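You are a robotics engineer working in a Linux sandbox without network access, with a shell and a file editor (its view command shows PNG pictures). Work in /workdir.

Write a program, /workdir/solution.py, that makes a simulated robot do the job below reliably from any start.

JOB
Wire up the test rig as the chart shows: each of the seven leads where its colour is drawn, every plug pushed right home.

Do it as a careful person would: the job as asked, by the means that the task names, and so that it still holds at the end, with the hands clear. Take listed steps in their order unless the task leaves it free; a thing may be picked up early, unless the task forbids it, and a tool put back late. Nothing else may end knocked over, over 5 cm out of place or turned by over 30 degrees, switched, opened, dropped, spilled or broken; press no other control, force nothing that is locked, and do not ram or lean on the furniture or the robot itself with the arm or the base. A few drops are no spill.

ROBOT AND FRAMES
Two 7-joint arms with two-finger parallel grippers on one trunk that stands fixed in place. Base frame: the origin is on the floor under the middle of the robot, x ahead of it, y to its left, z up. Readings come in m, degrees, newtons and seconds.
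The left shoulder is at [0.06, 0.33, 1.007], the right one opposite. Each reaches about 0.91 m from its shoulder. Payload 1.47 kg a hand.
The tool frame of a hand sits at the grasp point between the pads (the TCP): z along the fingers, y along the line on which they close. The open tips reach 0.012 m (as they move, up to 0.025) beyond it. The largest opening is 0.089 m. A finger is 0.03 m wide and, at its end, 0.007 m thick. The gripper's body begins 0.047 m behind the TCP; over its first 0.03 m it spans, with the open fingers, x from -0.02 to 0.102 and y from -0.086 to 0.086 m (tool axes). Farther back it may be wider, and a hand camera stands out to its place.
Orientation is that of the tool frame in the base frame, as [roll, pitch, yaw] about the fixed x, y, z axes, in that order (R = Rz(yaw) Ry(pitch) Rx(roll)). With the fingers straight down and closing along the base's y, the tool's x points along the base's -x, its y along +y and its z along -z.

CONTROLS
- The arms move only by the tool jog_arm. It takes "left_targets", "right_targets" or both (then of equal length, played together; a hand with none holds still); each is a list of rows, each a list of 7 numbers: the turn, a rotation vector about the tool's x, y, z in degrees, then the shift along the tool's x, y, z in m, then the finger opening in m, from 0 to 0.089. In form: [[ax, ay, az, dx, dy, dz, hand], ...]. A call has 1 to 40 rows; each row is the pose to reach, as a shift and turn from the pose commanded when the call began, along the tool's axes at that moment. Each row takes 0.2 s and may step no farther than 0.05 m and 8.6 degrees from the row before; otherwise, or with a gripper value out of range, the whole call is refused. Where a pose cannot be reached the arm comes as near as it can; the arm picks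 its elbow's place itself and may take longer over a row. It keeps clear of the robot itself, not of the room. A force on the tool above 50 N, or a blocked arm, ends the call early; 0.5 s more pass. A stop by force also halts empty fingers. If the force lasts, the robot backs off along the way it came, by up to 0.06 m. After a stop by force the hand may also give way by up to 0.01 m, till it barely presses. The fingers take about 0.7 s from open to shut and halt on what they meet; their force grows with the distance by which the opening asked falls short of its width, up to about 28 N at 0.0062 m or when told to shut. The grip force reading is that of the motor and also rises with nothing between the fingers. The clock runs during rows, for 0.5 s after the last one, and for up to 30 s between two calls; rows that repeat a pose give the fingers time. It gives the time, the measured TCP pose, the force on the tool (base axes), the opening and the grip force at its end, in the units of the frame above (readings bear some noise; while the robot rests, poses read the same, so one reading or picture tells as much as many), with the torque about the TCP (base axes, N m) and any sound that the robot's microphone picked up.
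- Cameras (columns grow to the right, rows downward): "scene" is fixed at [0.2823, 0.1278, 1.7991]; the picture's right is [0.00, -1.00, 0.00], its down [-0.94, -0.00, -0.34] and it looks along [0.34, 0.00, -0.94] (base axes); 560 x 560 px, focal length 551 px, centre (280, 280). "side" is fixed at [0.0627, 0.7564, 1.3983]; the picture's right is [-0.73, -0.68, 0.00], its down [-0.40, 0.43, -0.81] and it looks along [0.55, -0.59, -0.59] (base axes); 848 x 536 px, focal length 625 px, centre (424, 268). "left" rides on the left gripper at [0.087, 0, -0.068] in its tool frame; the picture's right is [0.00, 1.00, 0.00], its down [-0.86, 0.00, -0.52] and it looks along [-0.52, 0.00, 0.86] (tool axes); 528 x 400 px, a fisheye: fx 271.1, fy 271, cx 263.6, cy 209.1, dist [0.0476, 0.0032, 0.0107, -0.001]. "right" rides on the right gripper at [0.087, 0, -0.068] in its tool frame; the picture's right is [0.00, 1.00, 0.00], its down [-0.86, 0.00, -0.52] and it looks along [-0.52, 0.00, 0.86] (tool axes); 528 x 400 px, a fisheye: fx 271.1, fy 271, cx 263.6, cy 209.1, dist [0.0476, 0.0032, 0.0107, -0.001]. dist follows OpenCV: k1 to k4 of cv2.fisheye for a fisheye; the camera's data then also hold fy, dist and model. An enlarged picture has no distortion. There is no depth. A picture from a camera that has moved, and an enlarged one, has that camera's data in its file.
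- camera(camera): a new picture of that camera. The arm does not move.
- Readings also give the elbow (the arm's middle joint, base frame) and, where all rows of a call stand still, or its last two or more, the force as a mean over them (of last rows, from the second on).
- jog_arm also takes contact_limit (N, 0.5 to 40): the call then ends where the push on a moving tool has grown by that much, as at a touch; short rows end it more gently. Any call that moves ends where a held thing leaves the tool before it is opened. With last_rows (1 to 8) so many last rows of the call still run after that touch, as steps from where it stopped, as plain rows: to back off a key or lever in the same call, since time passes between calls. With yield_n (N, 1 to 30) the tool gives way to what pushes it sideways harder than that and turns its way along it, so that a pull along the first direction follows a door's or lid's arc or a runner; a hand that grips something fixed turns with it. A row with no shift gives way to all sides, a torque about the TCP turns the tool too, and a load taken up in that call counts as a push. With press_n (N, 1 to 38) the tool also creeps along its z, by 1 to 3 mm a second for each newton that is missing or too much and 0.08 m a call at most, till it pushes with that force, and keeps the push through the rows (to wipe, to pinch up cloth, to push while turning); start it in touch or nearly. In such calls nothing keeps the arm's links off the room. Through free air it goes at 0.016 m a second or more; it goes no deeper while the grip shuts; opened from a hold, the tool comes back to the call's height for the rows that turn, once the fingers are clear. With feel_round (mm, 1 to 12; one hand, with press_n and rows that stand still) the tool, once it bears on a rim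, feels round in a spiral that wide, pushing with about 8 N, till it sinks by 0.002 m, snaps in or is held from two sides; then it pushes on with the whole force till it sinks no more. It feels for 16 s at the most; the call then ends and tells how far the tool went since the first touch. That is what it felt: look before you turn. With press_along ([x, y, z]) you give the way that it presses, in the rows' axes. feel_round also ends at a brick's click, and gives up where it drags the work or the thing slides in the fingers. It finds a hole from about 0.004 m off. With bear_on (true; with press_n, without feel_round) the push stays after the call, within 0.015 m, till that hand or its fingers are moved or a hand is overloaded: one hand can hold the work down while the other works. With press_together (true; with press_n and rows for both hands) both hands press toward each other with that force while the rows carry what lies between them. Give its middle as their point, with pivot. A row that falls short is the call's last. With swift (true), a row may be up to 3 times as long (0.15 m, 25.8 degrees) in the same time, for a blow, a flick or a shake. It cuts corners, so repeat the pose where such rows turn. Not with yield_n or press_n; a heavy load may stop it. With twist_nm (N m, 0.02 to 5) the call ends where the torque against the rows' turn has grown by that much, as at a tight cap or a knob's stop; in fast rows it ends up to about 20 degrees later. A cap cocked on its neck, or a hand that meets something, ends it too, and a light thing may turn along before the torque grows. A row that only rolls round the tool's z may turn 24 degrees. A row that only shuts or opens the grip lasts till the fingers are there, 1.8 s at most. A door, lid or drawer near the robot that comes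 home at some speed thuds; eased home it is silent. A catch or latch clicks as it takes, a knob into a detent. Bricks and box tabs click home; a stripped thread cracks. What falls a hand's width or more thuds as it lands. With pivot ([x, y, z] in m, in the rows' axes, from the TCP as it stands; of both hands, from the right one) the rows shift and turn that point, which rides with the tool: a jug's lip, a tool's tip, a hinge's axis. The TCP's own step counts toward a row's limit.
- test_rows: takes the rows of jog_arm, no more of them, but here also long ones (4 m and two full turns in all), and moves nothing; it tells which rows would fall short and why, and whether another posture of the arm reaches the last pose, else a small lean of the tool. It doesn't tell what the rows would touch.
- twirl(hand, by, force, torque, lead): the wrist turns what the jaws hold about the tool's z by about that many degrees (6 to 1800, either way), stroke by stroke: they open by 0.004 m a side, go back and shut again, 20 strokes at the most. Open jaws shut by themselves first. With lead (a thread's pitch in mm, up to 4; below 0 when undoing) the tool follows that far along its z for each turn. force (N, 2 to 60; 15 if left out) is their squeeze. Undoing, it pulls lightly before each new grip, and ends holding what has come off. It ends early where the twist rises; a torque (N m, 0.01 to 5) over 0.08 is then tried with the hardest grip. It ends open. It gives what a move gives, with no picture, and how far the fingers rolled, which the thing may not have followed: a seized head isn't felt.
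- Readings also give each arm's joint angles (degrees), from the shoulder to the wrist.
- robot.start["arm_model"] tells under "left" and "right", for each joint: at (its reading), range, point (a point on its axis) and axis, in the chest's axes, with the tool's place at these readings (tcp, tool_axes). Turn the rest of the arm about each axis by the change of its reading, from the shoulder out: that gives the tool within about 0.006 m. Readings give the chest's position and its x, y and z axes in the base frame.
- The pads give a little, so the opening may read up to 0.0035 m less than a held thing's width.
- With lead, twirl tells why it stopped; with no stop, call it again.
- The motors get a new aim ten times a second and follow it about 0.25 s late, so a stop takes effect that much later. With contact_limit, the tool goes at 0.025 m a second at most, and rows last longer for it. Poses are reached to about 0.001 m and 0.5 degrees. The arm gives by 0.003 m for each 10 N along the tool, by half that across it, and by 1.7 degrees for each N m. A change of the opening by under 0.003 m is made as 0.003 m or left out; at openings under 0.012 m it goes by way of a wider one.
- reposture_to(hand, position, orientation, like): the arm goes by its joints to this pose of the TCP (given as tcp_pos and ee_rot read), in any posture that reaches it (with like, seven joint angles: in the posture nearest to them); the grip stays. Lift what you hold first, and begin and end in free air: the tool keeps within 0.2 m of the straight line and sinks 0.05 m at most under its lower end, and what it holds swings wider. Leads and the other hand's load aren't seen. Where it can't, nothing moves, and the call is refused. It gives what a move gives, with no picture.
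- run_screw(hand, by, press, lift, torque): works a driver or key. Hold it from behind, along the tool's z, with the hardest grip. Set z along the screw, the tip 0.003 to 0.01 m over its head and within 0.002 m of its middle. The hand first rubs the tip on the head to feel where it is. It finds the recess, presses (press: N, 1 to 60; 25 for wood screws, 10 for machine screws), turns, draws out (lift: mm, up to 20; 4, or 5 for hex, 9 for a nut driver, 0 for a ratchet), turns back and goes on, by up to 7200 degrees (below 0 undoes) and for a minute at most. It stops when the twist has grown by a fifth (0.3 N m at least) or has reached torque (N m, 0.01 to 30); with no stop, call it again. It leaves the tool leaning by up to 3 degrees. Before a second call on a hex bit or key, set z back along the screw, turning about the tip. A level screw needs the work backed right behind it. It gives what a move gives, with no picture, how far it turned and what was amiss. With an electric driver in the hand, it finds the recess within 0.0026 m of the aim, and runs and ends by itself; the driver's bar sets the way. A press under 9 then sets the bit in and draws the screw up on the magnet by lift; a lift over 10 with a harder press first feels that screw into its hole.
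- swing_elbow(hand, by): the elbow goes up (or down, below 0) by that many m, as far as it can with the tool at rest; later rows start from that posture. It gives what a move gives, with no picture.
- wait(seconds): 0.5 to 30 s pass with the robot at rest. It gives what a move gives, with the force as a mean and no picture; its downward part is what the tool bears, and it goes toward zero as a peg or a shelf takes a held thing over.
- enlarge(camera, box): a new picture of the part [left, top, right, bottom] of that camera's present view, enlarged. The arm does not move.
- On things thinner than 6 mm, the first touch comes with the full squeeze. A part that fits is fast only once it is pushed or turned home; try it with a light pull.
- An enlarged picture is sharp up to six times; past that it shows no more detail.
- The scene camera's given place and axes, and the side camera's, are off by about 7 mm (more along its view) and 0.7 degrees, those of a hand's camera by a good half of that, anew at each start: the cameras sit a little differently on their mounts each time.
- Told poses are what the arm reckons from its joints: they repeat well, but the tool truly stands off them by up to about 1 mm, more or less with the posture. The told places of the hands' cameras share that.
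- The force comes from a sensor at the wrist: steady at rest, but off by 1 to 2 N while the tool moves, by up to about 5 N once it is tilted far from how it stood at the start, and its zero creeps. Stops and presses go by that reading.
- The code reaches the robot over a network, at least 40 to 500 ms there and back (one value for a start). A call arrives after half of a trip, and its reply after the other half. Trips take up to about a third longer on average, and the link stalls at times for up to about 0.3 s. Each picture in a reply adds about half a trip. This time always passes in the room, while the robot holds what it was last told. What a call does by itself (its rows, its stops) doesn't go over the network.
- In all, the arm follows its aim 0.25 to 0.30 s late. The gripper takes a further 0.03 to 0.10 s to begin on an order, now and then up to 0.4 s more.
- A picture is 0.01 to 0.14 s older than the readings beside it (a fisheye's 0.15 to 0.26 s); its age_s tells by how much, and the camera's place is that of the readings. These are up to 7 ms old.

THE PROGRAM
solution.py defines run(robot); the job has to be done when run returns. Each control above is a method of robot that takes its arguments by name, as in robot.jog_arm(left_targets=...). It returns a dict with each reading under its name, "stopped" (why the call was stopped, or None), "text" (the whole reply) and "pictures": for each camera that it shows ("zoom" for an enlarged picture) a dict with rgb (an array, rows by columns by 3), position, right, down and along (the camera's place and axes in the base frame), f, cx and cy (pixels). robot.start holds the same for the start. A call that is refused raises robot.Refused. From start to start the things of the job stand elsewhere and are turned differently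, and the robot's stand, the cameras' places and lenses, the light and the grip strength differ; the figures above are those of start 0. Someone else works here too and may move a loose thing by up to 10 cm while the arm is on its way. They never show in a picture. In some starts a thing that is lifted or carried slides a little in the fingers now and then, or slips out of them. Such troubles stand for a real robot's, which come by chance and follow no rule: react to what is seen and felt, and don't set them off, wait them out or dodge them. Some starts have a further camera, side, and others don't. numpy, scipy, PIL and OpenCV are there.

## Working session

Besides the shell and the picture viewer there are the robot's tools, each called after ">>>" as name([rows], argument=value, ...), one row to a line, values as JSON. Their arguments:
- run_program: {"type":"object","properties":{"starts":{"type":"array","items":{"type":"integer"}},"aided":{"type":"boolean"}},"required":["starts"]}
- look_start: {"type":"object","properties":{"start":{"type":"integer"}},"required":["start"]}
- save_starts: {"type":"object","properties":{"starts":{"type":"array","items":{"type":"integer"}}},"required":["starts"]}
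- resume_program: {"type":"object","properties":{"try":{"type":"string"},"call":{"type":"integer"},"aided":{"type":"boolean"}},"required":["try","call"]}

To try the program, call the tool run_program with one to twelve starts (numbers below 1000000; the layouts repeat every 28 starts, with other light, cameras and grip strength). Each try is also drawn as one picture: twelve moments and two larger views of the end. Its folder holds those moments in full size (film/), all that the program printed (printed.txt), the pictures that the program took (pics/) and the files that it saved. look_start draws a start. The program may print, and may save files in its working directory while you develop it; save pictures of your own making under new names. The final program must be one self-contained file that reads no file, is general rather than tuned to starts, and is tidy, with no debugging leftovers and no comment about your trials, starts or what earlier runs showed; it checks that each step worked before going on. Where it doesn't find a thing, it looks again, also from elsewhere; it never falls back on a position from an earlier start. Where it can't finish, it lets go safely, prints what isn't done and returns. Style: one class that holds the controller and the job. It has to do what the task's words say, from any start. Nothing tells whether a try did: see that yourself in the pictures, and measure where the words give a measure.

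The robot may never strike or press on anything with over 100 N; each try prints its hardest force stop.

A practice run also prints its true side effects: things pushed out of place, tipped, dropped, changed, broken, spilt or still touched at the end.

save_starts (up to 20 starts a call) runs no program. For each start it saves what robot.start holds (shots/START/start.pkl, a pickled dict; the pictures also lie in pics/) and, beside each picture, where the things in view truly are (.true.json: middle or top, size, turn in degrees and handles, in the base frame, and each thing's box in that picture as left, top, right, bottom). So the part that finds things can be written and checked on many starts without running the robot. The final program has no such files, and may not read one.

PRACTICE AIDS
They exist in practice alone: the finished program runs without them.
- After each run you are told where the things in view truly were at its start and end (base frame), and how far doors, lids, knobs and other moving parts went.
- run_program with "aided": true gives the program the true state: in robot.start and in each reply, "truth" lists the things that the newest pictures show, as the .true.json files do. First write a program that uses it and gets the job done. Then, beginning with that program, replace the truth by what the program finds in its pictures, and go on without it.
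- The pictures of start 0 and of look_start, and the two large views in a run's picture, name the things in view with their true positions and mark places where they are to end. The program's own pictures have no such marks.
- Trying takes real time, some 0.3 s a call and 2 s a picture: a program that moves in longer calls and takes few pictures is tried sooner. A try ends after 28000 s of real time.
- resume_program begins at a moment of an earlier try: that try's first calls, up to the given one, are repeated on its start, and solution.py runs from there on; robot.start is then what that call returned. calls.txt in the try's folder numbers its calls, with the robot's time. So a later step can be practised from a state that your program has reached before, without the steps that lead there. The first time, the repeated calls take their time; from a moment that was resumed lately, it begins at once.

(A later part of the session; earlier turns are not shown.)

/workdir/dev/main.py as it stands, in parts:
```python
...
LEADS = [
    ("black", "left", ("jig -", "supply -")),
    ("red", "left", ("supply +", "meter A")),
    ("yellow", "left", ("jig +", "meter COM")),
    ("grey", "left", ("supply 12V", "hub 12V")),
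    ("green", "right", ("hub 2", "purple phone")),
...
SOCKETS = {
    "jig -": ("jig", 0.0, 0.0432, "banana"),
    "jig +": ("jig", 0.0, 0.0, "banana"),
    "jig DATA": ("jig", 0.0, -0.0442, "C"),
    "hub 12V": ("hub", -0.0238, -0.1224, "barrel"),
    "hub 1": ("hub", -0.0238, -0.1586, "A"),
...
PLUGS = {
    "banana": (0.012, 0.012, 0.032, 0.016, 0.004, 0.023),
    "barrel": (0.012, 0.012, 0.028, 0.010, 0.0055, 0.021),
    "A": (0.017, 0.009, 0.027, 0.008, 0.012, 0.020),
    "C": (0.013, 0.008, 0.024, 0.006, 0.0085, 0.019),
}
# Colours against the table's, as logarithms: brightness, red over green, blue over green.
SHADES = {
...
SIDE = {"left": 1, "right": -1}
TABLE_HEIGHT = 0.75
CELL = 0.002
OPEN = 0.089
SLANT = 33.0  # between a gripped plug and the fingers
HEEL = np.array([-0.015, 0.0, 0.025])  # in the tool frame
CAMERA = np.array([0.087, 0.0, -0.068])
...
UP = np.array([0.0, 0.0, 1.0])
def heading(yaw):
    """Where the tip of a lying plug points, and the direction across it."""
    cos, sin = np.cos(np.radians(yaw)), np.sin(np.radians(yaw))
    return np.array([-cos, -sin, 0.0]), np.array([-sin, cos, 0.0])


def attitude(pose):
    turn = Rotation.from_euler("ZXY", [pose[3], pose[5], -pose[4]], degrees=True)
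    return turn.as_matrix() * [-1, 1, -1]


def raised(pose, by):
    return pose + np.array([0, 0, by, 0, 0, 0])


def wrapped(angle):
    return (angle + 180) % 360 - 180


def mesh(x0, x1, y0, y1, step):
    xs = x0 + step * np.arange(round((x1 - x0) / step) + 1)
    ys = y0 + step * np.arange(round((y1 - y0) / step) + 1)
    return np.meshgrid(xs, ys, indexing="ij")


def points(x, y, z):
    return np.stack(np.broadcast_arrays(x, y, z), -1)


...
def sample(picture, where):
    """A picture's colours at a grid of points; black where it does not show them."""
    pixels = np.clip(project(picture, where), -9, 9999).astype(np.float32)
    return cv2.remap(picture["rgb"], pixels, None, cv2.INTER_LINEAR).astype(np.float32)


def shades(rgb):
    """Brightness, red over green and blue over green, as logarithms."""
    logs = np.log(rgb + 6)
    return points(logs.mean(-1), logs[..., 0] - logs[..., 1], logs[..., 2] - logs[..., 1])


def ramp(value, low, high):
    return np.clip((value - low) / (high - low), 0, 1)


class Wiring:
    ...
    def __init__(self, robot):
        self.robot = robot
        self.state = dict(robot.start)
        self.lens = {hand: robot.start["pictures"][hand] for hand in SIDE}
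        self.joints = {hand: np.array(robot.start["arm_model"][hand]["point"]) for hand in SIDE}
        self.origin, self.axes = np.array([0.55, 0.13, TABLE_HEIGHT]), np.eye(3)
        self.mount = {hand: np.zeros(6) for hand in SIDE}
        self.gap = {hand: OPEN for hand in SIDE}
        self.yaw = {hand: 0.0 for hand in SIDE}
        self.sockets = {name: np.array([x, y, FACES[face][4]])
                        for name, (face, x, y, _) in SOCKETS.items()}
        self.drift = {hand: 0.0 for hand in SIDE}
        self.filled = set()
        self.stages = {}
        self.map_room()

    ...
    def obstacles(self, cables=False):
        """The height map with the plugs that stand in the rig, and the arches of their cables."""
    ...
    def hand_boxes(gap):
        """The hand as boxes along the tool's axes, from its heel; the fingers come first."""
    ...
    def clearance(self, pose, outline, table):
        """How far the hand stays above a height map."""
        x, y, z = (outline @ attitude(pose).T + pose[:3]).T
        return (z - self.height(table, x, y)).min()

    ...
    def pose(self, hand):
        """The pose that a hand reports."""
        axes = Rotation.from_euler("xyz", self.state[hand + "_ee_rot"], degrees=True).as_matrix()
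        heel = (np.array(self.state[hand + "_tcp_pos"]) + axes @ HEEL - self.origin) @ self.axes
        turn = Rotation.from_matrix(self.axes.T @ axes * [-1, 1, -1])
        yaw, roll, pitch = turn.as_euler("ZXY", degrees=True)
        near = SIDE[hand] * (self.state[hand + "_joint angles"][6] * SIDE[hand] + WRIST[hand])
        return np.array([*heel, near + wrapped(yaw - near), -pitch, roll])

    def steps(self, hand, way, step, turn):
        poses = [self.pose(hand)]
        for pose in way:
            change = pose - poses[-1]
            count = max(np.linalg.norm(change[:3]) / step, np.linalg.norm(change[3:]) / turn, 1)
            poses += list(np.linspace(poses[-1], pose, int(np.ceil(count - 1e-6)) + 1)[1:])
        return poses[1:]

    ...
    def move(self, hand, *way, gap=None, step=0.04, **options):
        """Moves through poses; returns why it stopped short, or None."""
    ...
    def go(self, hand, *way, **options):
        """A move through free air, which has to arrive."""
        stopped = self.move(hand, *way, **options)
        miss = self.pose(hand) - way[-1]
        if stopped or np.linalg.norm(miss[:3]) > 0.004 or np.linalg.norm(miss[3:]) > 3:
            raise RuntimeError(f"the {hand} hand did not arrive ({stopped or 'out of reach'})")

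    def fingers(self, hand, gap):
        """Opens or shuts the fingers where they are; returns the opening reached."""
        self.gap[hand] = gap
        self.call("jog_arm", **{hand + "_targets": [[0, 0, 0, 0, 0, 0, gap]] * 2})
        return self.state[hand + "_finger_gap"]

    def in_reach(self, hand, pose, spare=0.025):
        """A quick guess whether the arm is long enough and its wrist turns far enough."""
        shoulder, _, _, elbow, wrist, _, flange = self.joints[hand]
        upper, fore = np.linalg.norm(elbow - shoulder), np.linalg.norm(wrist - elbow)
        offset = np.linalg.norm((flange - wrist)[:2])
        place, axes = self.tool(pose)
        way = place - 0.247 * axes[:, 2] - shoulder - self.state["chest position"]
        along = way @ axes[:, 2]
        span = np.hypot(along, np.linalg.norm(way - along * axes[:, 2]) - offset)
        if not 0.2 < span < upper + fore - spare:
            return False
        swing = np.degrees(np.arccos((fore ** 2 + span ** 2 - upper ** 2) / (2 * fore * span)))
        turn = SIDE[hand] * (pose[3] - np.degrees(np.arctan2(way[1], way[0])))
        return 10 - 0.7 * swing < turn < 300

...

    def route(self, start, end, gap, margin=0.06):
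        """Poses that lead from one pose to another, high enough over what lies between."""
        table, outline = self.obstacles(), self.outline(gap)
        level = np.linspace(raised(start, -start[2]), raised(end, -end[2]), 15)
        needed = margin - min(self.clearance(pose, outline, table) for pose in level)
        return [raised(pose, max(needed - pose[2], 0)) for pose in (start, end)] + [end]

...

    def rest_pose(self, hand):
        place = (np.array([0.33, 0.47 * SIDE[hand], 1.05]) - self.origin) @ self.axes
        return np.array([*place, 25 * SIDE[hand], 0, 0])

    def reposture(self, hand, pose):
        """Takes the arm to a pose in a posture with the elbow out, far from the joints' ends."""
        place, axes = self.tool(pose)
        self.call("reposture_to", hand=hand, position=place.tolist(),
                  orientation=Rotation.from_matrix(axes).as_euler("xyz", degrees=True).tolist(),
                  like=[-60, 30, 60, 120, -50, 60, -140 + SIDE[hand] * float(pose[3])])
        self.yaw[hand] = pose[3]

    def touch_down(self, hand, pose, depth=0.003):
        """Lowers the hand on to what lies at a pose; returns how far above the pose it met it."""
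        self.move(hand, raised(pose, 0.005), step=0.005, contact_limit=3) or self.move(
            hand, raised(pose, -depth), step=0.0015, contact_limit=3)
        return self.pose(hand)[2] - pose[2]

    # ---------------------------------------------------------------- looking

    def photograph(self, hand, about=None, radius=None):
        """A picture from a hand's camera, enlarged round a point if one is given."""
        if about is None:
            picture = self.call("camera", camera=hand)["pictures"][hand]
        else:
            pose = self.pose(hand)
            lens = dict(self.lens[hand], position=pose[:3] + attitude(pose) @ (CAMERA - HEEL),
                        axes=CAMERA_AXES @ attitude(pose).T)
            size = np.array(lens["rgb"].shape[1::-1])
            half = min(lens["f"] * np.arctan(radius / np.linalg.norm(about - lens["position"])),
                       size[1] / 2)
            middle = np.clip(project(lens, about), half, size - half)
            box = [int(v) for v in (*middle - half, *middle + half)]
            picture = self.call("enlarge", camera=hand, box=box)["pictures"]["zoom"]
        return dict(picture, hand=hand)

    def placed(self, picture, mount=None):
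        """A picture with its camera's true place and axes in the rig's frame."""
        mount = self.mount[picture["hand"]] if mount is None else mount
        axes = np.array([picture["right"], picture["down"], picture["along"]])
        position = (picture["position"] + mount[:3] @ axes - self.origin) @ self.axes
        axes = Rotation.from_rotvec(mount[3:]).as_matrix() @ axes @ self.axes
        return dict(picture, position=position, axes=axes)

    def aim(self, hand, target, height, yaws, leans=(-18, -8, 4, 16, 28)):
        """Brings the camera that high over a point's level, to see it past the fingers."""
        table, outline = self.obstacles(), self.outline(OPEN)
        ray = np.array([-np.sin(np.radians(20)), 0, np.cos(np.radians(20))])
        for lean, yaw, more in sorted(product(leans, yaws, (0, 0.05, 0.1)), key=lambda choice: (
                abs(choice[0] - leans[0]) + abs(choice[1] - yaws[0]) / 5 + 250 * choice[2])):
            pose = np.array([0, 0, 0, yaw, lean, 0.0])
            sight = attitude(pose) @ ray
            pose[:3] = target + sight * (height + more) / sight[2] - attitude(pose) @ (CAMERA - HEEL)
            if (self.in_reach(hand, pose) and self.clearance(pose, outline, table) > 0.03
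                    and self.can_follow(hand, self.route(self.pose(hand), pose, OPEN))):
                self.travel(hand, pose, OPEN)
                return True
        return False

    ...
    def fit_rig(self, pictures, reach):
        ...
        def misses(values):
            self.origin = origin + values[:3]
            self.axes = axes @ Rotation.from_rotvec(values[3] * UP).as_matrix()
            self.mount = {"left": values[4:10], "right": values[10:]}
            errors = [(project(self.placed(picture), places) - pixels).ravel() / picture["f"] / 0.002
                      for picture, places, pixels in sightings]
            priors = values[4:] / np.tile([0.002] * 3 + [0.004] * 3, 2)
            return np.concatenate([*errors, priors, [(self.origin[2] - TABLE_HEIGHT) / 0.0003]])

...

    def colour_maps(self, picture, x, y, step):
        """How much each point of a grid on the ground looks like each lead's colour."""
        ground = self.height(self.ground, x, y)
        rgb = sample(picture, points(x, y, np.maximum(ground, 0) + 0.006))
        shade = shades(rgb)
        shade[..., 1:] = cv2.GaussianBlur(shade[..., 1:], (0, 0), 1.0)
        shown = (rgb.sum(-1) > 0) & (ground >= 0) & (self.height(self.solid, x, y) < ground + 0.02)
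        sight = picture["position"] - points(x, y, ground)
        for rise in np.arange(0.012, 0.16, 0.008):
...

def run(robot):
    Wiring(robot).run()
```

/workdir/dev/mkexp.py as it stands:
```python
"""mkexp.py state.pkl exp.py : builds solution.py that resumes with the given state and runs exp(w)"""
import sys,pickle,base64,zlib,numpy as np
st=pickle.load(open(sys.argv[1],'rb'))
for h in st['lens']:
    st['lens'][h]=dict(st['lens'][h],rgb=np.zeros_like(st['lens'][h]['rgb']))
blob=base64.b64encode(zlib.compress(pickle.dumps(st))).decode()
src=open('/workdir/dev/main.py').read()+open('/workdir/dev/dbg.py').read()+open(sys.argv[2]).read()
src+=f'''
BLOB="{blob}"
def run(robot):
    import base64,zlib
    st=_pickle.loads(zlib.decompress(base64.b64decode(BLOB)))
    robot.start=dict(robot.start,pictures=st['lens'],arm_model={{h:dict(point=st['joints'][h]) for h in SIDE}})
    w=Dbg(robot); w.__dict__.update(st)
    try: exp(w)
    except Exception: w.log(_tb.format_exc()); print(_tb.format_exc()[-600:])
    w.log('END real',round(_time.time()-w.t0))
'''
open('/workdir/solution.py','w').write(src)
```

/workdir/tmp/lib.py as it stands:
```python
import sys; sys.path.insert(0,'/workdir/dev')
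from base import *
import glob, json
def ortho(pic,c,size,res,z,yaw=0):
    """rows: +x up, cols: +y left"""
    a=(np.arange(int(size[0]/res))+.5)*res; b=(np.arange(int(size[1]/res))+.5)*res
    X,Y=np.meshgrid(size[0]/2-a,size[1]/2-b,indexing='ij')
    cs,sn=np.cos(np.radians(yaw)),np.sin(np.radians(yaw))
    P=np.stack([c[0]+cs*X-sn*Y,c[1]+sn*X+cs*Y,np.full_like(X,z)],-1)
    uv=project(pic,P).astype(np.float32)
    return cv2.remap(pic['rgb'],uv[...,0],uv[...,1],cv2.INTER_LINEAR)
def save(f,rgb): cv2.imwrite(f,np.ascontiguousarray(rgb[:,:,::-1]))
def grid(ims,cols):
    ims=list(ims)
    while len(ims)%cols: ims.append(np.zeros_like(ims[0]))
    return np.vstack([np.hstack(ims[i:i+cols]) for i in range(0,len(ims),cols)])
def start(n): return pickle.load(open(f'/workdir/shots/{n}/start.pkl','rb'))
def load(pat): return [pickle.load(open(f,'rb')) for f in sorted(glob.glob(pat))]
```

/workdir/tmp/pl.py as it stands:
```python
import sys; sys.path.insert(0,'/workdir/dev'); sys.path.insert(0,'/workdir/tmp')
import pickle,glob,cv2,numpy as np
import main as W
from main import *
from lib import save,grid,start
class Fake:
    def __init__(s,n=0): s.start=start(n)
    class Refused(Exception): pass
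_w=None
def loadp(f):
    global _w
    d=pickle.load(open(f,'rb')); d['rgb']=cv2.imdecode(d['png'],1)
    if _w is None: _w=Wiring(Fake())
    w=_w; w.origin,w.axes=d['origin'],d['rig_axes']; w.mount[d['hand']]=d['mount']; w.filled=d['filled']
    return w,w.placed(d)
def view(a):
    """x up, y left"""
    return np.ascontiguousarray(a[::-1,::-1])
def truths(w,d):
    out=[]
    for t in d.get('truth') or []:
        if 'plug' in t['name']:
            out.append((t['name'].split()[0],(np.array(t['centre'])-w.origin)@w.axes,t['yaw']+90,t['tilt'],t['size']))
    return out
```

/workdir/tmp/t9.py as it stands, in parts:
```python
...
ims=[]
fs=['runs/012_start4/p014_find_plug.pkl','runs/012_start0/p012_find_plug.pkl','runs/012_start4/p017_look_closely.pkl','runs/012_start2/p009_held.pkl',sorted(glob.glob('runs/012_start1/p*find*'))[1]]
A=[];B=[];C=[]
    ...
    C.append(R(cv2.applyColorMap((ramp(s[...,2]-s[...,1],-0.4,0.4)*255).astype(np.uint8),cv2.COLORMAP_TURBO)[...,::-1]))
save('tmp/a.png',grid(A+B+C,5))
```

```bash
cd /workdir; python - <<'E'
s=open('dev/main.py').read()
def rep(a,b,cnt=1):
    global s
    assert s.count(a)>=1,a
    s=s.replace(a,b) if cnt==0 else s.replace(a,b,cnt)
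def cut(a,b,new):
    global s
    i=s.index(a); j=s.index(b,i) if b else len(s); s=s[:i]+new+s[j:]
rep('''        near = SIDE[hand] * (self.state[hand + "_joint angles"][6] * SIDE[hand] + WRIST[hand])
''','''        near = SIDE[hand] * (self.state[hand + "_joint angles"][6] + 150)
''')
rep('''        self.yaw = {hand: 0.0 for hand in SIDE}
''','')
rep('''        self.yaw[hand] = pose[3]
''','')
rep('return 10 - 0.7 * swing < turn < 300','return -5 - 0.7 * swing < turn < 290')
rep('if not 0.2 < span','if not 0.12 < span')
cut('    def fingers(self','    def in_reach','''    def fingers(self, hand, gap):
        """Opens or shuts the fingers where they are; returns the opening reached."""
        self.gap[hand] = gap = min(gap, OPEN)
        self.call("jog_arm", **{hand + "_targets": [[0, 0, 0, 0, 0, 0, gap]] * 2})
        return self.state[hand + "_finger_gap"]

''')
cut('    def route(self','    def rest_pose','''    def route(self, start, end, gap, margin=0.03):
        """Poses that lead from one pose to another, high enough over what lies between."""
        table, outline = self.obstacles(cables=True), self.outline(gap)
        level = np.linspace(raised(start, -start[2]), raised(end, -end[2]), 15)
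        needed = margin - min(self.clearance(pose, outline, table) for pose in level)
        return [raised(pose, max(needed - pose[2], 0)) for pose in (start, end)] + [end]

    def travel(self, hand, end, gap=OPEN):
        way = self.route(self.pose(hand), end, max(gap, self.gap[hand]))
        if self.pose(hand)[2] < 0.05 and gap != self.gap[hand]:
            self.go(hand, way.pop(0))
        self.go(hand, *way, gap=gap)

''')
cut('    def touch_down','    # ---------------------------------------------------------------- looking','''    def touch_down(self, hand, pose, lowest=-0.003):
        """Lowers the hand over a pose till it meets something; returns how far above it that is."""
        fast = np.arange(self.pose(hand)[2] - pose[2], 0.007, -0.004)[1:]
        heights = [*fast, *np.arange(0.007, lowest, -0.0015), lowest]
        self.move(hand, *[raised(pose, height) for height in heights], contact_limit=3)
        return self.pose(hand)[2] - pose[2]

''')
rep('''        return dict(picture, hand=hand)

''','''        return dict(picture, hand=hand, pose=self.pose(hand), gap=self.state[hand + "_finger_gap"])

''')
rep('''        table, outline = self.obstacles(), self.outline(OPEN)
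        ray''','''        table, outline = self.obstacles(cables=True), self.outline(OPEN)
        ray''')
rep('self.clearance(pose, outline, table) > 0.03\n','self.clearance(pose, outline, table) > 0.015\n')
rep('self.travel(hand, pose, OPEN)','self.travel(hand, pose)')
rep('''            return np.concatenate([*errors, priors, [(self.origin[2] - TABLE_HEIGHT) / 0.0003]])''',
'''            level = np.full(30, (self.origin[2] - TABLE_HEIGHT) / 0.0015)
            return np.concatenate([*errors, priors, level])''')
cut('    def colour_maps','def run(robot)','''    def hidden(self, picture, where):
        """Which of these points the hand's own fingers hide from its camera."""
        axes = attitude(picture["pose"])
        eye = (picture["position"] - picture["pose"][:3]) @ axes
        rays = ((where - picture["position"]) @ axes).astype(np.float32) + 1e-9
        hidden = False
        for box in self.hand_boxes(picture["gap"])[:6]:
            one, other = ((side - eye).astype(np.float32) / rays for side in box.T)
            hidden = hidden | (np.minimum(one, other).max(-1) < np.maximum(one, other).min(-1).clip(0, 1))
        return hidden

    def view(self, picture, middle, radius, step):
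        """A grid on the ground, and how much each point of it looks like each lead's colour."""
        picture = self.placed(picture)
        x, y = mesh(middle[0] - radius, middle[0] + radius, middle[1] - radius, middle[1] + radius, step)
        ground = self.height(self.ground, x, y)
        where = points(x, y, np.maximum(ground, 0) + 0.008)
        rgb = sample(picture, where)
        shade = shades(rgb)
        shade[..., 1:] = cv2.GaussianBlur(shade[..., 1:], (0, 0), 1.0)
        shown = (rgb.sum(-1) > 0) & (ground >= 0) & (self.height(self.solid, x, y) < ground + 0.05)
        shown &= ~self.hidden(picture, where)
        sight = picture["position"] - where
        for rise in np.arange(0.002, 0.15, 0.006):
            back = sight[..., :2] * rise / sight[..., 2:]
            shown &= self.height(self.ground, x + back[..., 0], y + back[..., 1]) < where[..., 2] + rise
        bare = shown & (ground == 0) & (shade[..., 0] > np.percentile(shade[..., 0], 90) - 0.9)
        table = np.median(shade[bare if bare.sum() > 100 else slice(None)].reshape(-1, 3), axis=0)
        bare &= abs(shade - table)[..., 1:].max(-1) < 0.3
        skip = round(0.004 / step)
        coarse = np.where(bare[..., None], shade, table)[::skip, ::skip]
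        shade -= cv2.resize(ndimage.median_filter(coarse, (13, 13, 1), mode="reflect"), x.shape[::-1])
        light, tint = shade[..., 0], shade[..., 1:]
        strength, coolness = np.linalg.norm(tint, axis=-1), tint[..., 1] - tint[..., 0]
        maps = {}
        for colour, wanted in TINTS.items():
            share = tint @ wanted / np.dot(wanted, wanted)
            agreement = share * np.linalg.norm(wanted) / (strength + 1e-6)
            maps[colour] = ramp(share, 0.25, 0.6) * ramp(agreement, 0.82, 0.92)
        plain = ramp(strength, 0.32, 0.22) * (ground < 0.02)
        maps["black"] = plain * ramp(light, -0.35, -0.7) * ramp(coolness, -0.01, 0.07)
        maps["white"] = plain * ramp(light, 0.08, 0.24)
        maps["grey"] = (plain * ramp(coolness, 0.045, 0.12)
                        * ramp(light, -0.75, -0.55) * ramp(light, 0.25, 0.12))
        return dict(x=x, y=y, step=step,
                    maps={colour: (like * shown).astype(np.float32) for colour, like in maps.items()})

    @staticmethod
    @lru_cache(None)
    def plug_pattern(kind, yaw, step):
        """Weights that reward a plug's body and tail, and punish its colour all round it."""
        width, _, length, tip, _, _ = PLUGS[kind]
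        grid = points(*mesh(-0.04, 0.04, -0.04, 0.04, step), 0)
        along, across = (grid @ direction for direction in heading(yaw))
        across, end, side = abs(across), length / 2, width / 2

        def patch(back, front, inner, outer):
            inside = (ramp(along - back, -step / 2, step / 2) * ramp(front - along, -step / 2, step / 2)
                      * ramp(outer - across, -step / 2, step / 2) * (across >= inner))
            return inside / inside.sum()

        return (patch(-end, end, 0, side)
                - 0.6 * patch(-end, end, side + 0.0005, side + 0.004)
                - 0.25 * patch(end, end + 0.004, 0, side + 0.002)
                - 0.2 * patch(-end - 0.005, -end, 0.004, side + 0.002)
                + 0.25 * patch(-end - 0.016, -end, 0, 0.002)
                - 0.2 * patch(end + tip, end + tip + 0.008, 0, 0.004)).astype(np.float32)

    def detect(self, view, colour, kinds, yaws):
        """The loose plugs of a colour that a view shows, best first."""
        x, y, like = view["x"], view["y"], view["maps"][colour]
        best = np.full(like.shape, -np.inf)
        choice = np.zeros(like.shape, int)
        choices = list(product(kinds, yaws))
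        for index, (kind, yaw) in enumerate(choices):
            score = cv2.filter2D(like, -1, self.plug_pattern(kind, yaw, view["step"]),
                                 borderType=cv2.BORDER_CONSTANT)
            choice[score > best] = index
            best = np.maximum(best, score)
        for name in self.filled:
            best[np.hypot(x - self.sockets[name][0], y - self.sockets[name][1]) < 0.02] = -np.inf
        plugs = []
        while len(plugs) < 5 and best.max() > 0.45:
            cell = np.unravel_index(best.argmax(), best.shape)
            kind, yaw = choices[choice[cell]]
            place = np.array([x[cell], y[cell], max(self.height(self.ground, x[cell], y[cell]), 0)])
            plugs.append(dict(colour=colour, kind=kind, place=place, yaw=yaw, score=best[cell], view=view))
            along, across = ((points(x, y, 0) - place) @ way for way in heading(yaw))
            best[(along > -0.032) & (along < 0.025) & (abs(across) < 0.011)] = -np.inf
        return plugs

    def find_plugs(self, hand, colour, kinds, wanted):
        """Searches the hand's side of the table, then looks at the likeliest plugs from close by.

        Returns the wide view, and the plugs of the wanted kind that a close view shows.
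        """
        side, first = SIDE[hand], None
        for x, y, yaw in ((0.02, 0.32, 10), (0.05, 0.19, 60), (0.03, 0.03, 30), (0.1, 0.38, 100)):
            target = np.array([x, MIDDLE + side * y, 0])
            if not self.aim(hand, target, 0.33, [side * (yaw + more) for more in (0, 30, 60)]):
                continue
            wide = self.view(self.photograph(hand), target, 0.24, 0.001)
            first = first or wide
            guesses = self.detect(wide, colour, kinds, range(0, 360, 10))
            guesses.sort(key=lambda plug: 0.3 * (plug["place"][2] > 0.02) - plug["score"]
                         - 0.15 * (plug["kind"] == wanted))
            doubtful = []
            for guess in guesses[:3]:
                plugs = [plug for plug in self.look_closely(hand, kinds, guess) if plug["kind"] == wanted]
                if plugs and plugs[0]["score"] > 0.85:
                    return first, [plug for plug in plugs if plug["score"] > 0.85]
                doubtful += [plug for plug in plugs if plug["score"] > 0.68]
            if doubtful:
                return first, [max(doubtful, key=lambda plug: plug["score"])]
        raise RuntimeError(f"no loose {colour} plug was found")

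    def look_closely(self, hand, kinds, guess):
        """The plugs that a close picture shows round the place of a guessed one."""
        side, place = SIDE[hand], guess["place"]
        yaw = (side * guess["yaw"] + 10) % 180 - 10
        if not self.aim(hand, place, 0.2, [side * (yaw + more) for more in (0, 25, 50, 80, 110)]):
            return []
        view = self.view(self.photograph(hand, place, 0.085), place, 0.08, 0.0005)
        return [plug for plug in self.detect(view, guess["colour"], kinds, range(0, 360, 4))
                if np.linalg.norm(plug["place"] - place) < 0.05]

    @staticmethod
    def lookup(view, image, spots):
        rows, columns = (np.rint((spots[..., axis] - view[name][0, 0]) / view["step"]).astype(int)
                         .clip(0, len(image) - 1) for axis, name in enumerate("xy"))
        return image[rows, columns]

    def litter(self, view, plug):
        """How high cables and plugs, other than this plug, lie at each point of a view."""
        def disc(size):
            return cv2.getStructuringElement(cv2.MORPH_ELLIPSE, (round(size / view["step"] / 2) * 2 + 1,) * 2)

        width, _, length = PLUGS[plug["kind"]][:3]
        along, across = (abs((points(view["x"], view["y"], 0) - plug["place"]) @ way)
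                         for way in heading(plug["yaw"]))
        beyond = np.maximum(along - length / 2, across - width / 2)
        own = view["maps"][plug["colour"]] > 0.5
        others = (np.max(list(view["maps"].values()), axis=0) > 0.5) & ~own
        own, others = (cv2.morphologyEx(mask.astype(np.uint8), cv2.MORPH_OPEN, disc(0.002))
                       for mask in (own & (beyond > 0.0015), others))
        thick = cv2.morphologyEx(own | others, cv2.MORPH_OPEN, disc(0.0075))
        crossing = cv2.dilate(others * (beyond < -0.002), disc(0.026)) & others
        return np.maximum((thick | crossing) * 0.012, (own | others) * 0.0045)

    def clutter(self, view, litter, place, yaw, kind):
        """The mean height of the litter in the room that the fingers need round a lying plug."""
        width, _, length, tip, _, _ = PLUGS[kind]
        along, across = mesh(-length / 2 - 0.025, length / 2 + tip, -width / 2 - 0.015,
                             width / 2 + 0.015, 0.002)
        forward, sideways = heading(yaw)
        spots = place + along[..., None] * forward + across[..., None] * sideways
        return (self.lookup(view, litter, spots) * ((along > -length / 2) | (abs(across) > 0.007))).mean()

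    # ---------------------------------------------------------------- gripping

    @staticmethod
    def hand_yaw(hand, yaw):
        """The same direction as a yaw within the range of a hand."""
        return SIDE[hand] * ((SIDE[hand] * yaw + 70) % 360 - 70)

    @staticmethod
    def slant_pose(place, yaw, kind):
        """The pose in which a lying plug is gripped for pushing it in."""
        _, _, length, _, _, behind = PLUGS[kind]
        return np.array([*place + (length / 2 - behind) * heading(yaw)[0], yaw, SLANT - 90, 0])

    def fits(self, hand, pose, gap, table):
        """Whether the hand can come down into a pose."""
        return (self.in_reach(hand, pose) and self.in_reach(hand, raised(pose, 0.06))
                and self.clearance(raised(pose, 0.002), self.outline(gap), table) > 0)

    def rests_on(self, plug, litter, pose, gap):
        """How far above a pose the fingers would come to rest on litter, and how much they meet."""
        spots = self.outline(gap, 4, 0.003) @ attitude(pose).T + pose[:3]
        depths = self.lookup(plug["view"], litter, spots) + plug["place"][2] - spots[:, 2]
        return max(depths.max(), 0), (depths > 0.001).sum()

    def free_stages(self, hand, kind):
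        """All the places and yaws on the table at which the hand can grip a plug at a slant."""
        if (hand, kind) not in self.stages:
            side, found = SIDE[hand], []
            for x, y, yaw in product(np.arange(-0.124, 0.05, 0.012), np.arange(0.09, 0.42, 0.015),
                                     range(-15, 106, 15)):
                place, yaw = np.array([x, MIDDLE + side * y, 0]), side * yaw
                around = [place + along * heading(yaw)[0] + across * heading(yaw)[1]
                          for along in (-0.035, 0, 0.04) for across in (-0.018, 0.018)]
                if (not self.height(self.ground, *np.transpose(around)[:2]).any() and self.fits(
                        hand, self.slant_pose(place, yaw, kind), PLUGS[kind][0] + 0.018, self.solid)):
                    found.append((place, yaw))
            self.stages[hand, kind] = found
        return self.stages[hand, kind]

    def direct_grip(self, hand, plug, socket):
        """The pose that grips a plug at a slant where it lies, or None if there is no room."""
        slant = self.slant_pose(plug["place"], self.hand_yaw(hand, plug["yaw"]), plug["kind"])
        gap = PLUGS[plug["kind"]][0] + 0.01
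        onward = self.route(slant, raised(self.socket_pose(hand, socket), 0.05), gap)
        if (plug["place"][2] == 0 and plug["score"] > 0.9 and self.fits(hand, slant, gap, self.obstacles())
                and not self.rests_on(plug, self.litter(plug["view"], plug), slant, gap - 0.006)[1]
                and not self.rests_on(plug, self.litter(plug["view"], plug), slant, gap + 0.002)[1]
                and self.can_follow(hand, [raised(slant, 0.06), slant, *onward])):
            return slant
        return None

    def steep_grips(self, hand, plug):
        """Costs, poses and openings with which the hand can take a plug from above."""
        width, thickness = PLUGS[plug["kind"]][:2]
        forward, sideways = heading(plug["yaw"])
        table, litter, grips = self.obstacles(), self.litter(plug["view"], plug), []
        for flip, (lean, ahead), roll, shift, (room, aside) in product(
                (0, 180), ((-35, 0.002), (-20, 0.007), (-8, 0.013), (8, 0.017), (20, 0.021), (32, 0.024)),
                (0, -12, 12, -22, 22), (0, 0.007, -0.007), ((0.01, 0), (0.01, 0.0025), (0.01, -0.0025), (0.005, 0))):
            yaw, gap = self.hand_yaw(hand, plug["yaw"] + flip), width + room
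            place = plug["place"] + shift * forward + aside * sideways - ahead * heading(yaw)[0]
            pose = np.array([*place, yaw, lean, roll])
            pose[2] -= (self.outline(gap) @ attitude(pose)[2]).min()
            height, amount = self.rests_on(plug, litter, pose, gap)
            if height < thickness * 0.42 + 0.001 and self.fits(hand, pose, gap, table):
                caught = self.rests_on(plug, litter, pose, width + 0.003)[1]
                grips.append((flip / 120 + abs(lean + 15) / 80 + abs(roll) / 8 + abs(shift) * 70
                              + abs(aside) * 100 + (0.01 - room) * 100 + height * 200
                              + np.sqrt(amount + caught) / 5, pose, gap))
        return sorted(grips, key=lambda grip: grip[0])

    def plan_shifts(self, hand, plug, wide, tether):
        """Ways to take a plug from above and to lay it on a free place, with their costs."""
        kind, stages, plans = plug["kind"], [], []
        litter = self.litter(wide, plug)
        litter[(wide["maps"][plug["colour"]] > 0.5) & (litter < 0.01)] *= 0.3
        for place, yaw in self.free_stages(hand, kind):
            turn, way = wrapped(yaw - plug["yaw"]), place - plug["place"]
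            tail = place - 0.05 * heading(yaw)[0]
            stages.append((abs(turn) / 90 + np.linalg.norm(way) * 4 + max(-way @ heading(yaw)[0], 0) * 8
                           + 5000 * self.clutter(wide, litter, place, yaw, kind)
                           + 0.4 * ramp(place[0], -0.105, -0.125)
                           + 15 * max(np.linalg.norm(tail - tether) - 0.24, 0), place, yaw, turn))
        stages.sort(key=lambda stage: stage[0])
        table = self.obstacles()
        for (cost, grip, gap), (more, place, yaw, turn) in product(self.steep_grips(hand, plug)[:20],
                                                                   stages[:40]):
            spin = Rotation.from_euler("z", turn, degrees=True)
            put = np.array([*place + spin.apply(grip[:3] - plug["place"]), grip[3] + turn, *grip[4:]])
            slant = self.slant_pose(place, yaw, kind)
            if self.fits(hand, put, gap, table) and self.fits(hand, slant, gap, table):
                caged = abs(put[3] - yaw) < 1 and grip[5] == 0
                plans.append(dict(cost=cost + more + (not caged), plug=plug, grip=grip, gap=gap, put=put,
                                  yaw=yaw, slant=slant if caged else None))
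        return plans

    def choose_shift(self, hand, plugs, wide, socket, tether):
        """The best of these plans that the arm can follow, or None."""
        plans = sorted((plan for plug in plugs for plan in self.plan_shifts(hand, plug, wide, tether)),
                       key=lambda plan: plan["cost"] + 8 * SIDE[hand] * plan["plug"]["place"][1])
        above = raised(self.socket_pose(hand, socket), 0.05)
        for plan in plans[:4] + plans[4::max(len(plans) // 12, 1)]:
            grip, put, slant = plan["grip"], plan["put"], plan["slant"]
            way = [raised(grip, 0.06), grip, raised(put, 0.04), put]
            if slant is not None:
                way += [slant, *self.route(slant, above, plan["gap"])]
            if self.can_follow(hand, way):
                return plan
        return None

    def shift(self, hand, plan):
        """Carries a plug to a free place; the hand stays round it if it can tip to a slant there."""
        width, thickness = PLUGS[plan["plug"]["kind"]][:2]
        grip, put, slant = plan["grip"], plan["put"], plan["slant"]
        self.travel(hand, raised(grip, 0.022), plan["gap"])
        met = self.touch_down(hand, grip)
        if met > thickness - 0.003:
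            raise RuntimeError("something lies under the fingers")
        if self.fingers(hand, 0) < 0.0025:
            raise RuntimeError("the fingers shut on nothing")
        lead_in = raised(put, 0.02 + met) - [*0.03 * heading(plan["yaw"])[0], 0, 0, 0]
        lift = max(0.025 - self.clearance(pose, self.outline(width), self.obstacles()) + pose[2]
                   for pose in np.linspace(grip, lead_in, 15))
        self.go(hand, *[raised(pose, lift - pose[2]) for pose in (grip, lead_in)], lead_in,
                raised(put, 0.012 + met), step=0.03)
        put = raised(put, self.touch_down(hand, put) + 0.001)
        if slant is None:
            self.fingers(hand, width + 0.012)
            self.go(hand, raised(put, 0.05))
            return
        self.fingers(hand, width + 0.005)
        upright = [np.array([*put[:2], 0.002, put[3], 0, 0])] if put[4] > 0 else []
        self.go(hand, put, *upright, raised(slant, HOVER))

    def nudge(self, hand, plug):
        """Drags a plug that no finger fits beside into the open, with the shut fingers on its back."""
        kind, place = plug["kind"], plug["place"]
        forward, sideways = heading(plug["yaw"])
        table, litter, drags = self.obstacles(), self.litter(plug["view"], plug), []
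        body = np.array([along * forward + across * sideways
                         for along in (-0.012, 0.012, 0.028) for across in (-0.002, 0.002)])
        ways = []
        for angle in range(-120, 121, 20):
            way = 0.035 * heading(plug["yaw"] + angle)[0]
            x, y, _ = (place + body[:, None] + np.linspace(0.3 * way, way, 5)).T
            if (self.height(self.ground, x, y) <= place[2]).all() and (self.height(self.ground, x, y) >= 0).all():
                x, y, _ = (place + way + body[:, None] + 0.02 * np.array([sideways, -sideways])).T
                ways.append((abs(angle) / 150 + 3 * (self.height(self.ground, x, y) > 0).mean()
                             + 1000 * self.clutter(plug["view"], litter, place + way, plug["yaw"], kind), way))
        for (cost, way), turn, lean, roll, aside in product(ways, (0, 90, 180, 270), (-20, 20),
                                                            (0, -15, 15), (0, 0.003, -0.003)):
            pose = np.array([0, 0, 0, self.hand_yaw(hand, plug["yaw"] + turn), lean, roll])
            spots = self.outline(0) @ attitude(pose).T
            lowest = spots[spots[:, 2] < spots[:, 2].min() + 0.0005].mean(0)
            pose[:3] = place + aside * sideways + PLUGS[kind][1] * UP - lowest
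            end = pose + [*way, 0, 0, 0]
            if self.fits(hand, pose, 0, table) and self.fits(hand, end, 0, table):
                drags.append((cost + turn % 180 / 200 + abs(roll) / 40 + abs(aside) * 60, pose, end))
        for _, pose, end in sorted(drags, key=lambda drag: drag[0])[:30:3]:
            if self.can_follow(hand, [raised(pose, 0.06), pose, end]):
                self.travel(hand, raised(pose, 0.02), 0)
                met = self.touch_down(hand, pose, -0.005)
                self.call("jog_arm", **self.rows(hand, self.steps(hand, [raised(end, met)], 0.004, 7)),
                          press_n=3, press_along=(-attitude(pose)[2]).tolist())
                self.go(hand, raised(self.pose(hand), 0.05))
                return
        raise RuntimeError(f"the {plug['colour']} plug cannot be reached")

    def close_on(self, hand, slant, colour, kind):
        """Shuts the fingers on the plug between them; tells whether it now sits right in them.

        A light pinch first presses the plug flat on the table.
        """
        width, _, length, _, _, behind = PLUGS[kind]
        forward, sideways = heading(slant[3])
        middle = slant[:3] + (behind - length / 2) * forward
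        view = self.view(self.photograph(hand, middle + 0.008 * forward, 0.05), middle, 0.05, 0.0005)
        yaws = [round(slant[3]) + flip + more for flip in (0, 180) for more in range(-12, 13, 4)]
        plugs = [plug for plug in self.detect(view, colour, [kind], yaws)
                 if abs((plug["place"] - middle) @ sideways) < 0.006 and plug["score"] > 0.6]
        if not plugs or abs(plugs[0]["yaw"] - slant[3]) > 90:
            return False
        slant = slant + [*(plugs[0]["place"] - middle) @ forward * forward, 0, 0, 0]
        if not self.fits(hand, slant, width, self.obstacles()):
            return False
        moves = [(HOVER, self.gap[hand])] * 2 + [(HOVER, width - 0.001)] * 2
        moves += [(height, width - 0.001) for height in (0.002, 0.0005, -0.001, -0.001)] + [(-0.001, 0)] * 2
        self.gap[hand] = 0
        self.call("jog_arm", **self.rows(hand, [raised(slant, height) for height, _ in moves],
                                         [gap for _, gap in moves]))
        return abs(self.state[hand + "_finger_gap"] - width) < 0.0016 and self.pose(hand)[2] < 0.004

    def grip_plug(self, hand, colour, kinds, socket, tether):
        """Ends with the plug for a socket gripped at a slant; first moves it if it lies badly."""
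        kind = SOCKETS[socket][3]
        width = PLUGS[kind][0]
        for _ in range(5):
            wide, plugs = self.find_plugs(hand, colour, kinds, kind)
            plugs.sort(key=lambda plug: SIDE[hand] * plug["place"][1])
            slants = (self.direct_grip(hand, plug, socket) for plug in plugs)
            slant = next((pose for pose in slants if pose is not None), None)
            if slant is not None:
                self.travel(hand, raised(slant, 0.022), width + 0.01)
                if self.touch_down(hand, slant, HOVER) > HOVER + 0.002:
                    raise RuntimeError("something lies under the fingers")
            elif plan := self.choose_shift(hand, plugs, wide, socket, tether):
                self.shift(hand, plan)
                slant = plan["slant"]
            else:
                self.nudge(hand, plugs[-1])
            if slant is not None:
                if self.close_on(hand, slant, colour, kind):
                    return
                self.let_go(hand)
        raise RuntimeError(f"the {colour} plug could not be gripped")

    def let_go(self, hand):
        self.fingers(hand, max(self.state[hand + "_finger_gap"], 0.012) + 0.008)
        self.move(hand, raised(self.pose(hand), 0.05))

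    # ---------------------------------------------------------------- plugging in

    def socket_pose(self, hand, name, play=0.0):
        """The pose in which the tip of a plug touches a socket, with the heel that far off its back."""
        _, thickness, _, tip, _, behind = PLUGS[SOCKETS[name][3]]
        heel = self.sockets[name] + [thickness / 2 - play, self.drift[hand], tip + behind]
        return np.array([*heel, 0, SLANT, 0])

    def press(self, hand, rows, **options):
        """Pushes the gripped plug straight down; tells whether it snapped home."""
        reply = self.call("jog_arm", **{hand + "_targets": [[0, 0, 0, 0, 0, 0, 0]] * rows},
                          press_along=(-attitude(self.pose(hand))[2]).tolist(), **options)
        return "snap" in reply["text"]

    def push_in(self, hand, socket):
        """Carries the gripped plug to its socket and pushes it home; tells whether it got there."""
        width, _, _, tip, _, _ = PLUGS[SOCKETS[socket][3]]
        mouth = self.socket_pose(hand, socket, self.pose(hand)[2])
        self.go(hand, *self.route(self.pose(hand), raised(mouth, 0.03), width, 0.06), step=0.03)
        for spiral in (4, 7, 10):
            self.go(hand, raised(mouth, 0.005), step=0.008)
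            if self.press(hand, 3, press_n=24, feel_round=spiral):
                break
            if mouth[2] - self.pose(hand)[2] > 0.3 * tip:
                if self.press(hand, 8, press_n=26):
                    break
                self.fingers(hand, width + 0.002)
                self.move(hand, np.array([*mouth[:2], self.pose(hand)[2], *mouth[3:]]))
                self.fingers(hand, 0)
                if self.press(hand, 8, press_n=26):
                    break
            self.go(hand, raised(self.pose(hand), mouth[2] + 0.005 - self.pose(hand)[2]), step=0.005)
        else:
            return False
        self.filled.add(socket)
        self.drift[hand] += 0.5 * (self.pose(hand)[1] - mouth[1])
        self.fingers(hand, width + 0.007)
        pose = self.pose(hand)
        away = pose - [*0.035 * attitude(pose)[:, 2], 0, 0, 0]
        self.go(hand, away, away + [-0.03, 0, 0.06, 0, 0, 0], step=0.02)
        return True

    def put_back(self, hand, slant):
        """Lays the gripped plug down where it was taken up."""
        lead_in = raised(slant, 0.03) - [*0.02 * heading(slant[3])[0], 0, 0, 0]
        self.go(hand, *self.route(self.pose(hand), lead_in, 0.02, 0.06), raised(slant, 0.015), step=0.03)
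        self.touch_down(hand, slant)

    def connect(self, hand, colour, sockets, socket):
        """Fills a socket, in a few attempts."""
        kinds = sorted({SOCKETS[name][3] for name in sockets if name not in self.filled})
        tether = self.sockets[next((name for name in sockets if name in self.filled), socket)]
        for _ in range(4):
            try:
                self.grip_plug(hand, colour, kinds, socket, tether)
                slant = self.pose(hand)
                if self.push_in(hand, socket):
                    return
                self.put_back(hand, slant)
                print(f"{colour} to {socket}: the plug did not go in")
            except (RuntimeError, self.robot.Refused) as trouble:
                print(f"{colour} to {socket}: {trouble}")
            self.let_go(hand)
            if socket in self.filled:
                return

    def run(self):
        self.survey()
        for hand in SIDE:
            for colour, owner, sockets in LEADS:
                for socket in sockets:
                    if owner == hand:
                        self.connect(hand, colour, sockets, socket)
            self.travel(hand, self.rest_pose(hand))
        missing = [name for name in SOCKETS if name not in self.filled]
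        print("Not plugged in: " + ", ".join(missing) if missing else "All leads are plugged in.")


''')
cut('# Colours against the table','SIDE =','''# Colours against the table's, as logarithms of red over green and of blue over green.
TINTS = {"red": (1.12, 0.0), "yellow": (0.12, -1.21), "green": (-0.84, -0.49), "blue": (-0.57, 0.75)}
''')
rep('CELL = 0.002\n','MIDDLE = -0.095  # of the rig, in y\nCELL = 0.002\n')
rep('HEEL = np','HOVER = 0.0035  # of the heel over the table, before the fingers shut\nHEEL = np')
open('dev/main.py','w').write(s)
E
cat > dev/dbg.py <<'E'


import time as _time, pickle as _pickle, traceback as _tb, sys as _sys
def _callers(n=8):
    f=_sys._getframe(2); out=[]
    while f and len(out)<n: out.append(f.f_code.co_name); f=f.f_back
    return out
class Dbg(Wiring):
    def __init__(s, robot):
        s.f=open('log.txt','w'); s.n=0; s.k=0; s.t0=_time.time(); s.tag='survey'
        super().__init__(robot)
    def log(s,*a):
        with np.printoptions(precision=4,suppress=True,linewidth=200): print(*a,file=s.f,flush=True)
    def call(s,name,**kw):
        who=[f for f in _callers() if f not in('move','go','call','travel')][:2]
        try: r=super().call(name,**kw)
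        except Exception as e: s.log('  REFUSED',name,who,e); raise
        s.n+=1
        h=kw.get('hand') or kw.get('camera') or ('left' if 'left_targets' in kw else 'right')
        if name in('camera','enlarge') or h not in SIDE:
            s.truth=r.get('truth'); return r
        p=s.pose(h)
        extra=[l for l in r['text'].split('\n') if not l.startswith(('clock','left_','right_','chest','left joints','right joints'))]
        s.log(f"  {s.n} t={r.get('clock'):.0f} {'<'.join(who)} {h[0]} [{p[0]*1e3:.1f} {p[1]*1e3:.1f} {p[2]*1e3:.1f} | {p[3]:.0f} {p[4]:.1f} {p[5]:.0f}] F={s.state[h+'_wrist_force']} gap={s.state[h+'_finger_gap']*1e3:.1f} q={[round(x) for x in s.state[h+'_joint angles']]}",*[e[:170] for e in extra])
        return r
    def can_follow(s,hand,way):
        ok=super().can_follow(hand,way); s.n+=1
        if not ok: s.log('  cannot follow',way[-1])
        return ok
    def photograph(s,hand,about=None,radius=None,tag=None):
        p=super().photograph(hand,about,radius); s.k+=1
        tag=tag or _callers()[0]
        d={k:v for k,v in p.items() if k!='rgb'}
        d.update(origin=s.origin,rig_axes=s.axes,mount=s.mount[hand],about=about,job=s.tag,filled=set(s.filled),truth=getattr(s,'truth',None),png=cv2.imencode('.png',p['rgb'])[1])
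        _pickle.dump(d,open(f'p{s.k:03d}_{tag}.pkl','wb')); s.log(f'  pic {s.k} {tag}')
        return p
    def survey(s):
        super().survey(); s.log('RIG',s.origin,np.degrees(np.arctan2(s.axes[1,0],s.axes[0,0])),s.mount)
    def detect(s,*a):
        r=super().detect(*a)
        s.log('  detect',*[f"({p['place'][0]*1e3:.0f},{p['place'][1]*1e3:.0f},{p['place'][2]*1e3:.0f} {p['yaw']} {p['kind'][:3]} {p['score']:.2f})" for p in r]); return r
    def choose_shift(s,*a):
        r=super().choose_shift(*a); s.log('  plan',r and (round(r['cost'],2),r['grip'],r['gap'],r['put'],r['slant'] is not None)); return r
    def close_on(s,*a):
        r=super().close_on(*a)
        if not r: s.log('!! close_on failed')
        return r
    def connect(s,hand,colour,sockets,socket):
        s.tag=(colour,socket); s.log('==',colour,socket,'call',s.n,'real',round(_time.time()-s.t0))
        _pickle.dump({k:v for k,v in s.__dict__.items() if k in('origin','axes','mount','gap','drift','filled','joints','n','k','sockets','lens')},open(f'state_{s.n:04d}.pkl','wb'))
        super().connect(hand,colour,sockets,socket)
    def press(s,hand,rows,**kw):
        if kw.get('feel_round')==4 or kw.get('feel_round')==7:
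            p=s.pose(hand); s.photograph(hand,p[:3]+attitude(p)@[0.017,0,0.016],0.055,tag='hover')
        return super().press(hand,rows,**kw)
_print=print
def print(*a,**k):
    if 'file' in k: return _print(*a,**k)
    _W.log('!!',*a)
    if str(a[0]).startswith(('Not plugged','All leads')): _print(*a)
def run(robot):
    global _W
    _W=w=Dbg(robot)
    try: w.run()
    except Exception: w.log(_tb.format_exc()); _print(_tb.format_exc()[-300:])
    w.log('END real',round(_time.time()-w.t0))
E
sed -i 's/    w=Dbg(robot); w.__dict__.update(st)/    global _W\n    _W=w=Dbg(robot); w.__dict__.update(st)/' dev/mkexp.py
cat > tmp/t10.py <<'E'
from pl import *
import time
ims=[]
for f in sorted(glob.glob('runs/012_start[0124]/p*look_closely.pkl'))[::2]+sorted(glob.glob('runs/012_start[0124]/p*held.pkl'))+['runs/012_start4/p014_find_plug.pkl','runs/012_start0/p012_find_plug.pkl']:
    w,p=loadp(f); d=pickle.load(open(f,'rb')); d['rgb']=p['rgb']; col=d['job'][0]; t=time.time()
    if 'find' in f: v=w.view(d,[0.02,0.225],0.24,0.001); yaws=range(0,360,10)
    elif 'look' in f: v=w.view(d,d['about'],0.08,0.0005); yaws=range(0,360,4)
    else: v=w.view(d,d['about'],0.05,0.0005); yaws=[round(d['pose'][3])+fl+m for fl in(0,180) for m in range(-12,13,4)]
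    t1=time.time(); r=w.detect(v,col,['banana'],yaws)
    s=''
    if 'look' in f and r: t2=time.time(); g=w.steep_grips('left',r[0]); s=f'{len(g)} {np.round(g[0][0],2) if g else None} {g[0][1][3:] if g else None} {time.time()-t2:.1f}s'
    if 'held' in f and r: s='behind %.1f'%(((r[0]['place']-d['pose'][:3])@heading(d['pose'][3])[0]+0.016)*1e3)
    print(f[9:22],col,*[f"({q['place'][0]*1e3:.0f},{q['place'][1]*1e3:.0f} {q['yaw']} {q['score']:.2f})" for q in r[:3]],f'{t1-t:.1f}s',s)
E
python tmp/t10.py
```

```text
start0/p009_l black (-29,128 0 1.13) (-28,94 4 1.04) (28,98 184 0.53) 0.2s 557 0.06 [  0. -20.   0.] 0.4s
start0/p014_l black (174,88 200 0.57) (129,74 16 0.50) 0.2s 4 5.08 [ 20.  -8. -22.] 0.2s
start1/p014_l black 0.2s 
start1/p016_l black (-16,81 356 1.13) (22,81 184 0.54) (48,79 184 0.50) 0.2s 0 None None 0.2s
start1/p019_l black (-14,80 356 1.12) (23,80 184 0.52) (63,77 180 0.51) 0.2s 0 None None 0.3s
start2/p012_l black (-15,122 60 1.13) (-47,140 108 1.06) (-58,175 288 0.47) 0.2s 607 0.06 [ 60. -20.   0.] 0.3s
start2/p018_l black (-36,119 20 1.08) (-58,133 12 1.04) (0,136 212 0.50) 0.2s 155 1.95 [20. 32.  0.] 0.2s
start2/p022_l black (-36,119 20 1.08) (-58,134 12 1.06) (0,136 212 0.49) 0.2s 155 1.95 [20. 32.  0.] 0.4s
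start2/p028_l red (-78,188 344 1.19) (-74,133 48 1.03) (-18,162 148 0.74) 0.2s 703 0.06 [-16. -20.   0.] 0.3s
start2/p034_l red (-67,135 52 1.21) (-88,174 4 1.15) (-21,155 308 0.79) 0.2s 512 0.48 [ 52. -20.   0.] 0.2s
start2/p040_l red (-96,80 68 1.19) (-69,127 228 0.68) (-30,92 140 0.61) 0.2s 195 1.08 [68. 32.  0.] 0.2s
start2/p046_l yellow (12,266 344 1.19) (4,232 344 1.17) (50,258 172 0.59) 0.2s 460 0.29 [-16.   8.   0.] 0.2s
start4/p015_l black (123,104 280 0.60) (159,111 248 0.54) (129,72 104 0.50) 0.1s 163 1.09 [280.  -8.   0.] 0.2s
start4/p017_l black (-3,108 324 1.13) (22,89 140 0.46) 0.1s 329 0.69 [-36.  20.   0.] 0.2s
start0/p010_h black (-92,145 0 0.98) 0.1s behind 15.7
start1/p011_h black (-39,160 15 1.11) (-8,168 199 0.47) 0.1s behind 22.1
start2/p009_h black (-88,100 30 1.06) 0.1s behind 22.6
start2/p013_h black (-99,88 60 1.03) 0.1s behind 19.6
start2/p025_h red (-102,82 60 1.13) 0.1s behind 26.6
start2/p029_h red (-94,200 41 1.18) (-80,152 57 0.66) (-62,185 237 0.51) 0.1s behind 30.9
start2/p037_h red (-112,39 75 1.12) 0.1s behind 24.8
start2/p043_h red (-123,41 75 1.06) 0.1s behind 21.1
start4/p012_h black (-52,175 -15 1.08) 0.1s behind 23.1
start4/p018_h black (-111,36 274 0.87) 0.1s behind 12.2
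start4/p014_f black (-5,106 330 0.91) (24,92 160 0.46) 0.5s 
start0/p012_f black (217,316 270 0.60) (33,401 10 0.45) (125,401 10 0.45) 0.4s 
```

```bash
cd /workdir; cat > tmp/t11.py <<'E'
from pl import *
ims=[]
for f in ['runs/012_start0/p012_find_plug.pkl',sorted(glob.glob('runs/012_start1/p*find*'))[1]]:
    w,p=loadp(f); d=pickle.load(open(f,'rb')); d['rgb']=p['rgb']
    v=w.view(d,[-0.03,0.1],0.06,0.001); x,y=v['x'],v['y']
    rgb=sample(p,points(x,y,0.008)); s=shades(rgb); s-=np.median(s[:,90:].reshape(-1,3),0)
    R=lambda a:cv2.resize(view(a),(300,300),interpolation=cv2.INTER_NEAREST)
    ims+=[R(rgb.astype(np.uint8)),R(cv2.applyColorMap((ramp(s[...,2]-s[...,1],-0.4,0.4)*255).astype(np.uint8),cv2.COLORMAP_TURBO)[...,::-1]),R(cv2.applyColorMap((ramp(s[...,0],-1.6,0.4)*255).astype(np.uint8),cv2.COLORMAP_TURBO)[...,::-1]),R(np.repeat((v['maps']['black']*255).astype(np.uint8)[...,None],3,2))]
    print(p['position'],[(q['place'],q['score']) for q in w.detect(v,'black',['banana'],range(0,360,10))])
save('tmp/a.png',grid(ims,4))
E
python tmp/t11.py
```

```text
[0.0129 0.2143 0.3266] []
[0.0126 0.2228 0.3348] [(array([-0.016,  0.08 ,  0.   ]), np.float64(0.9493811726570129))]
```

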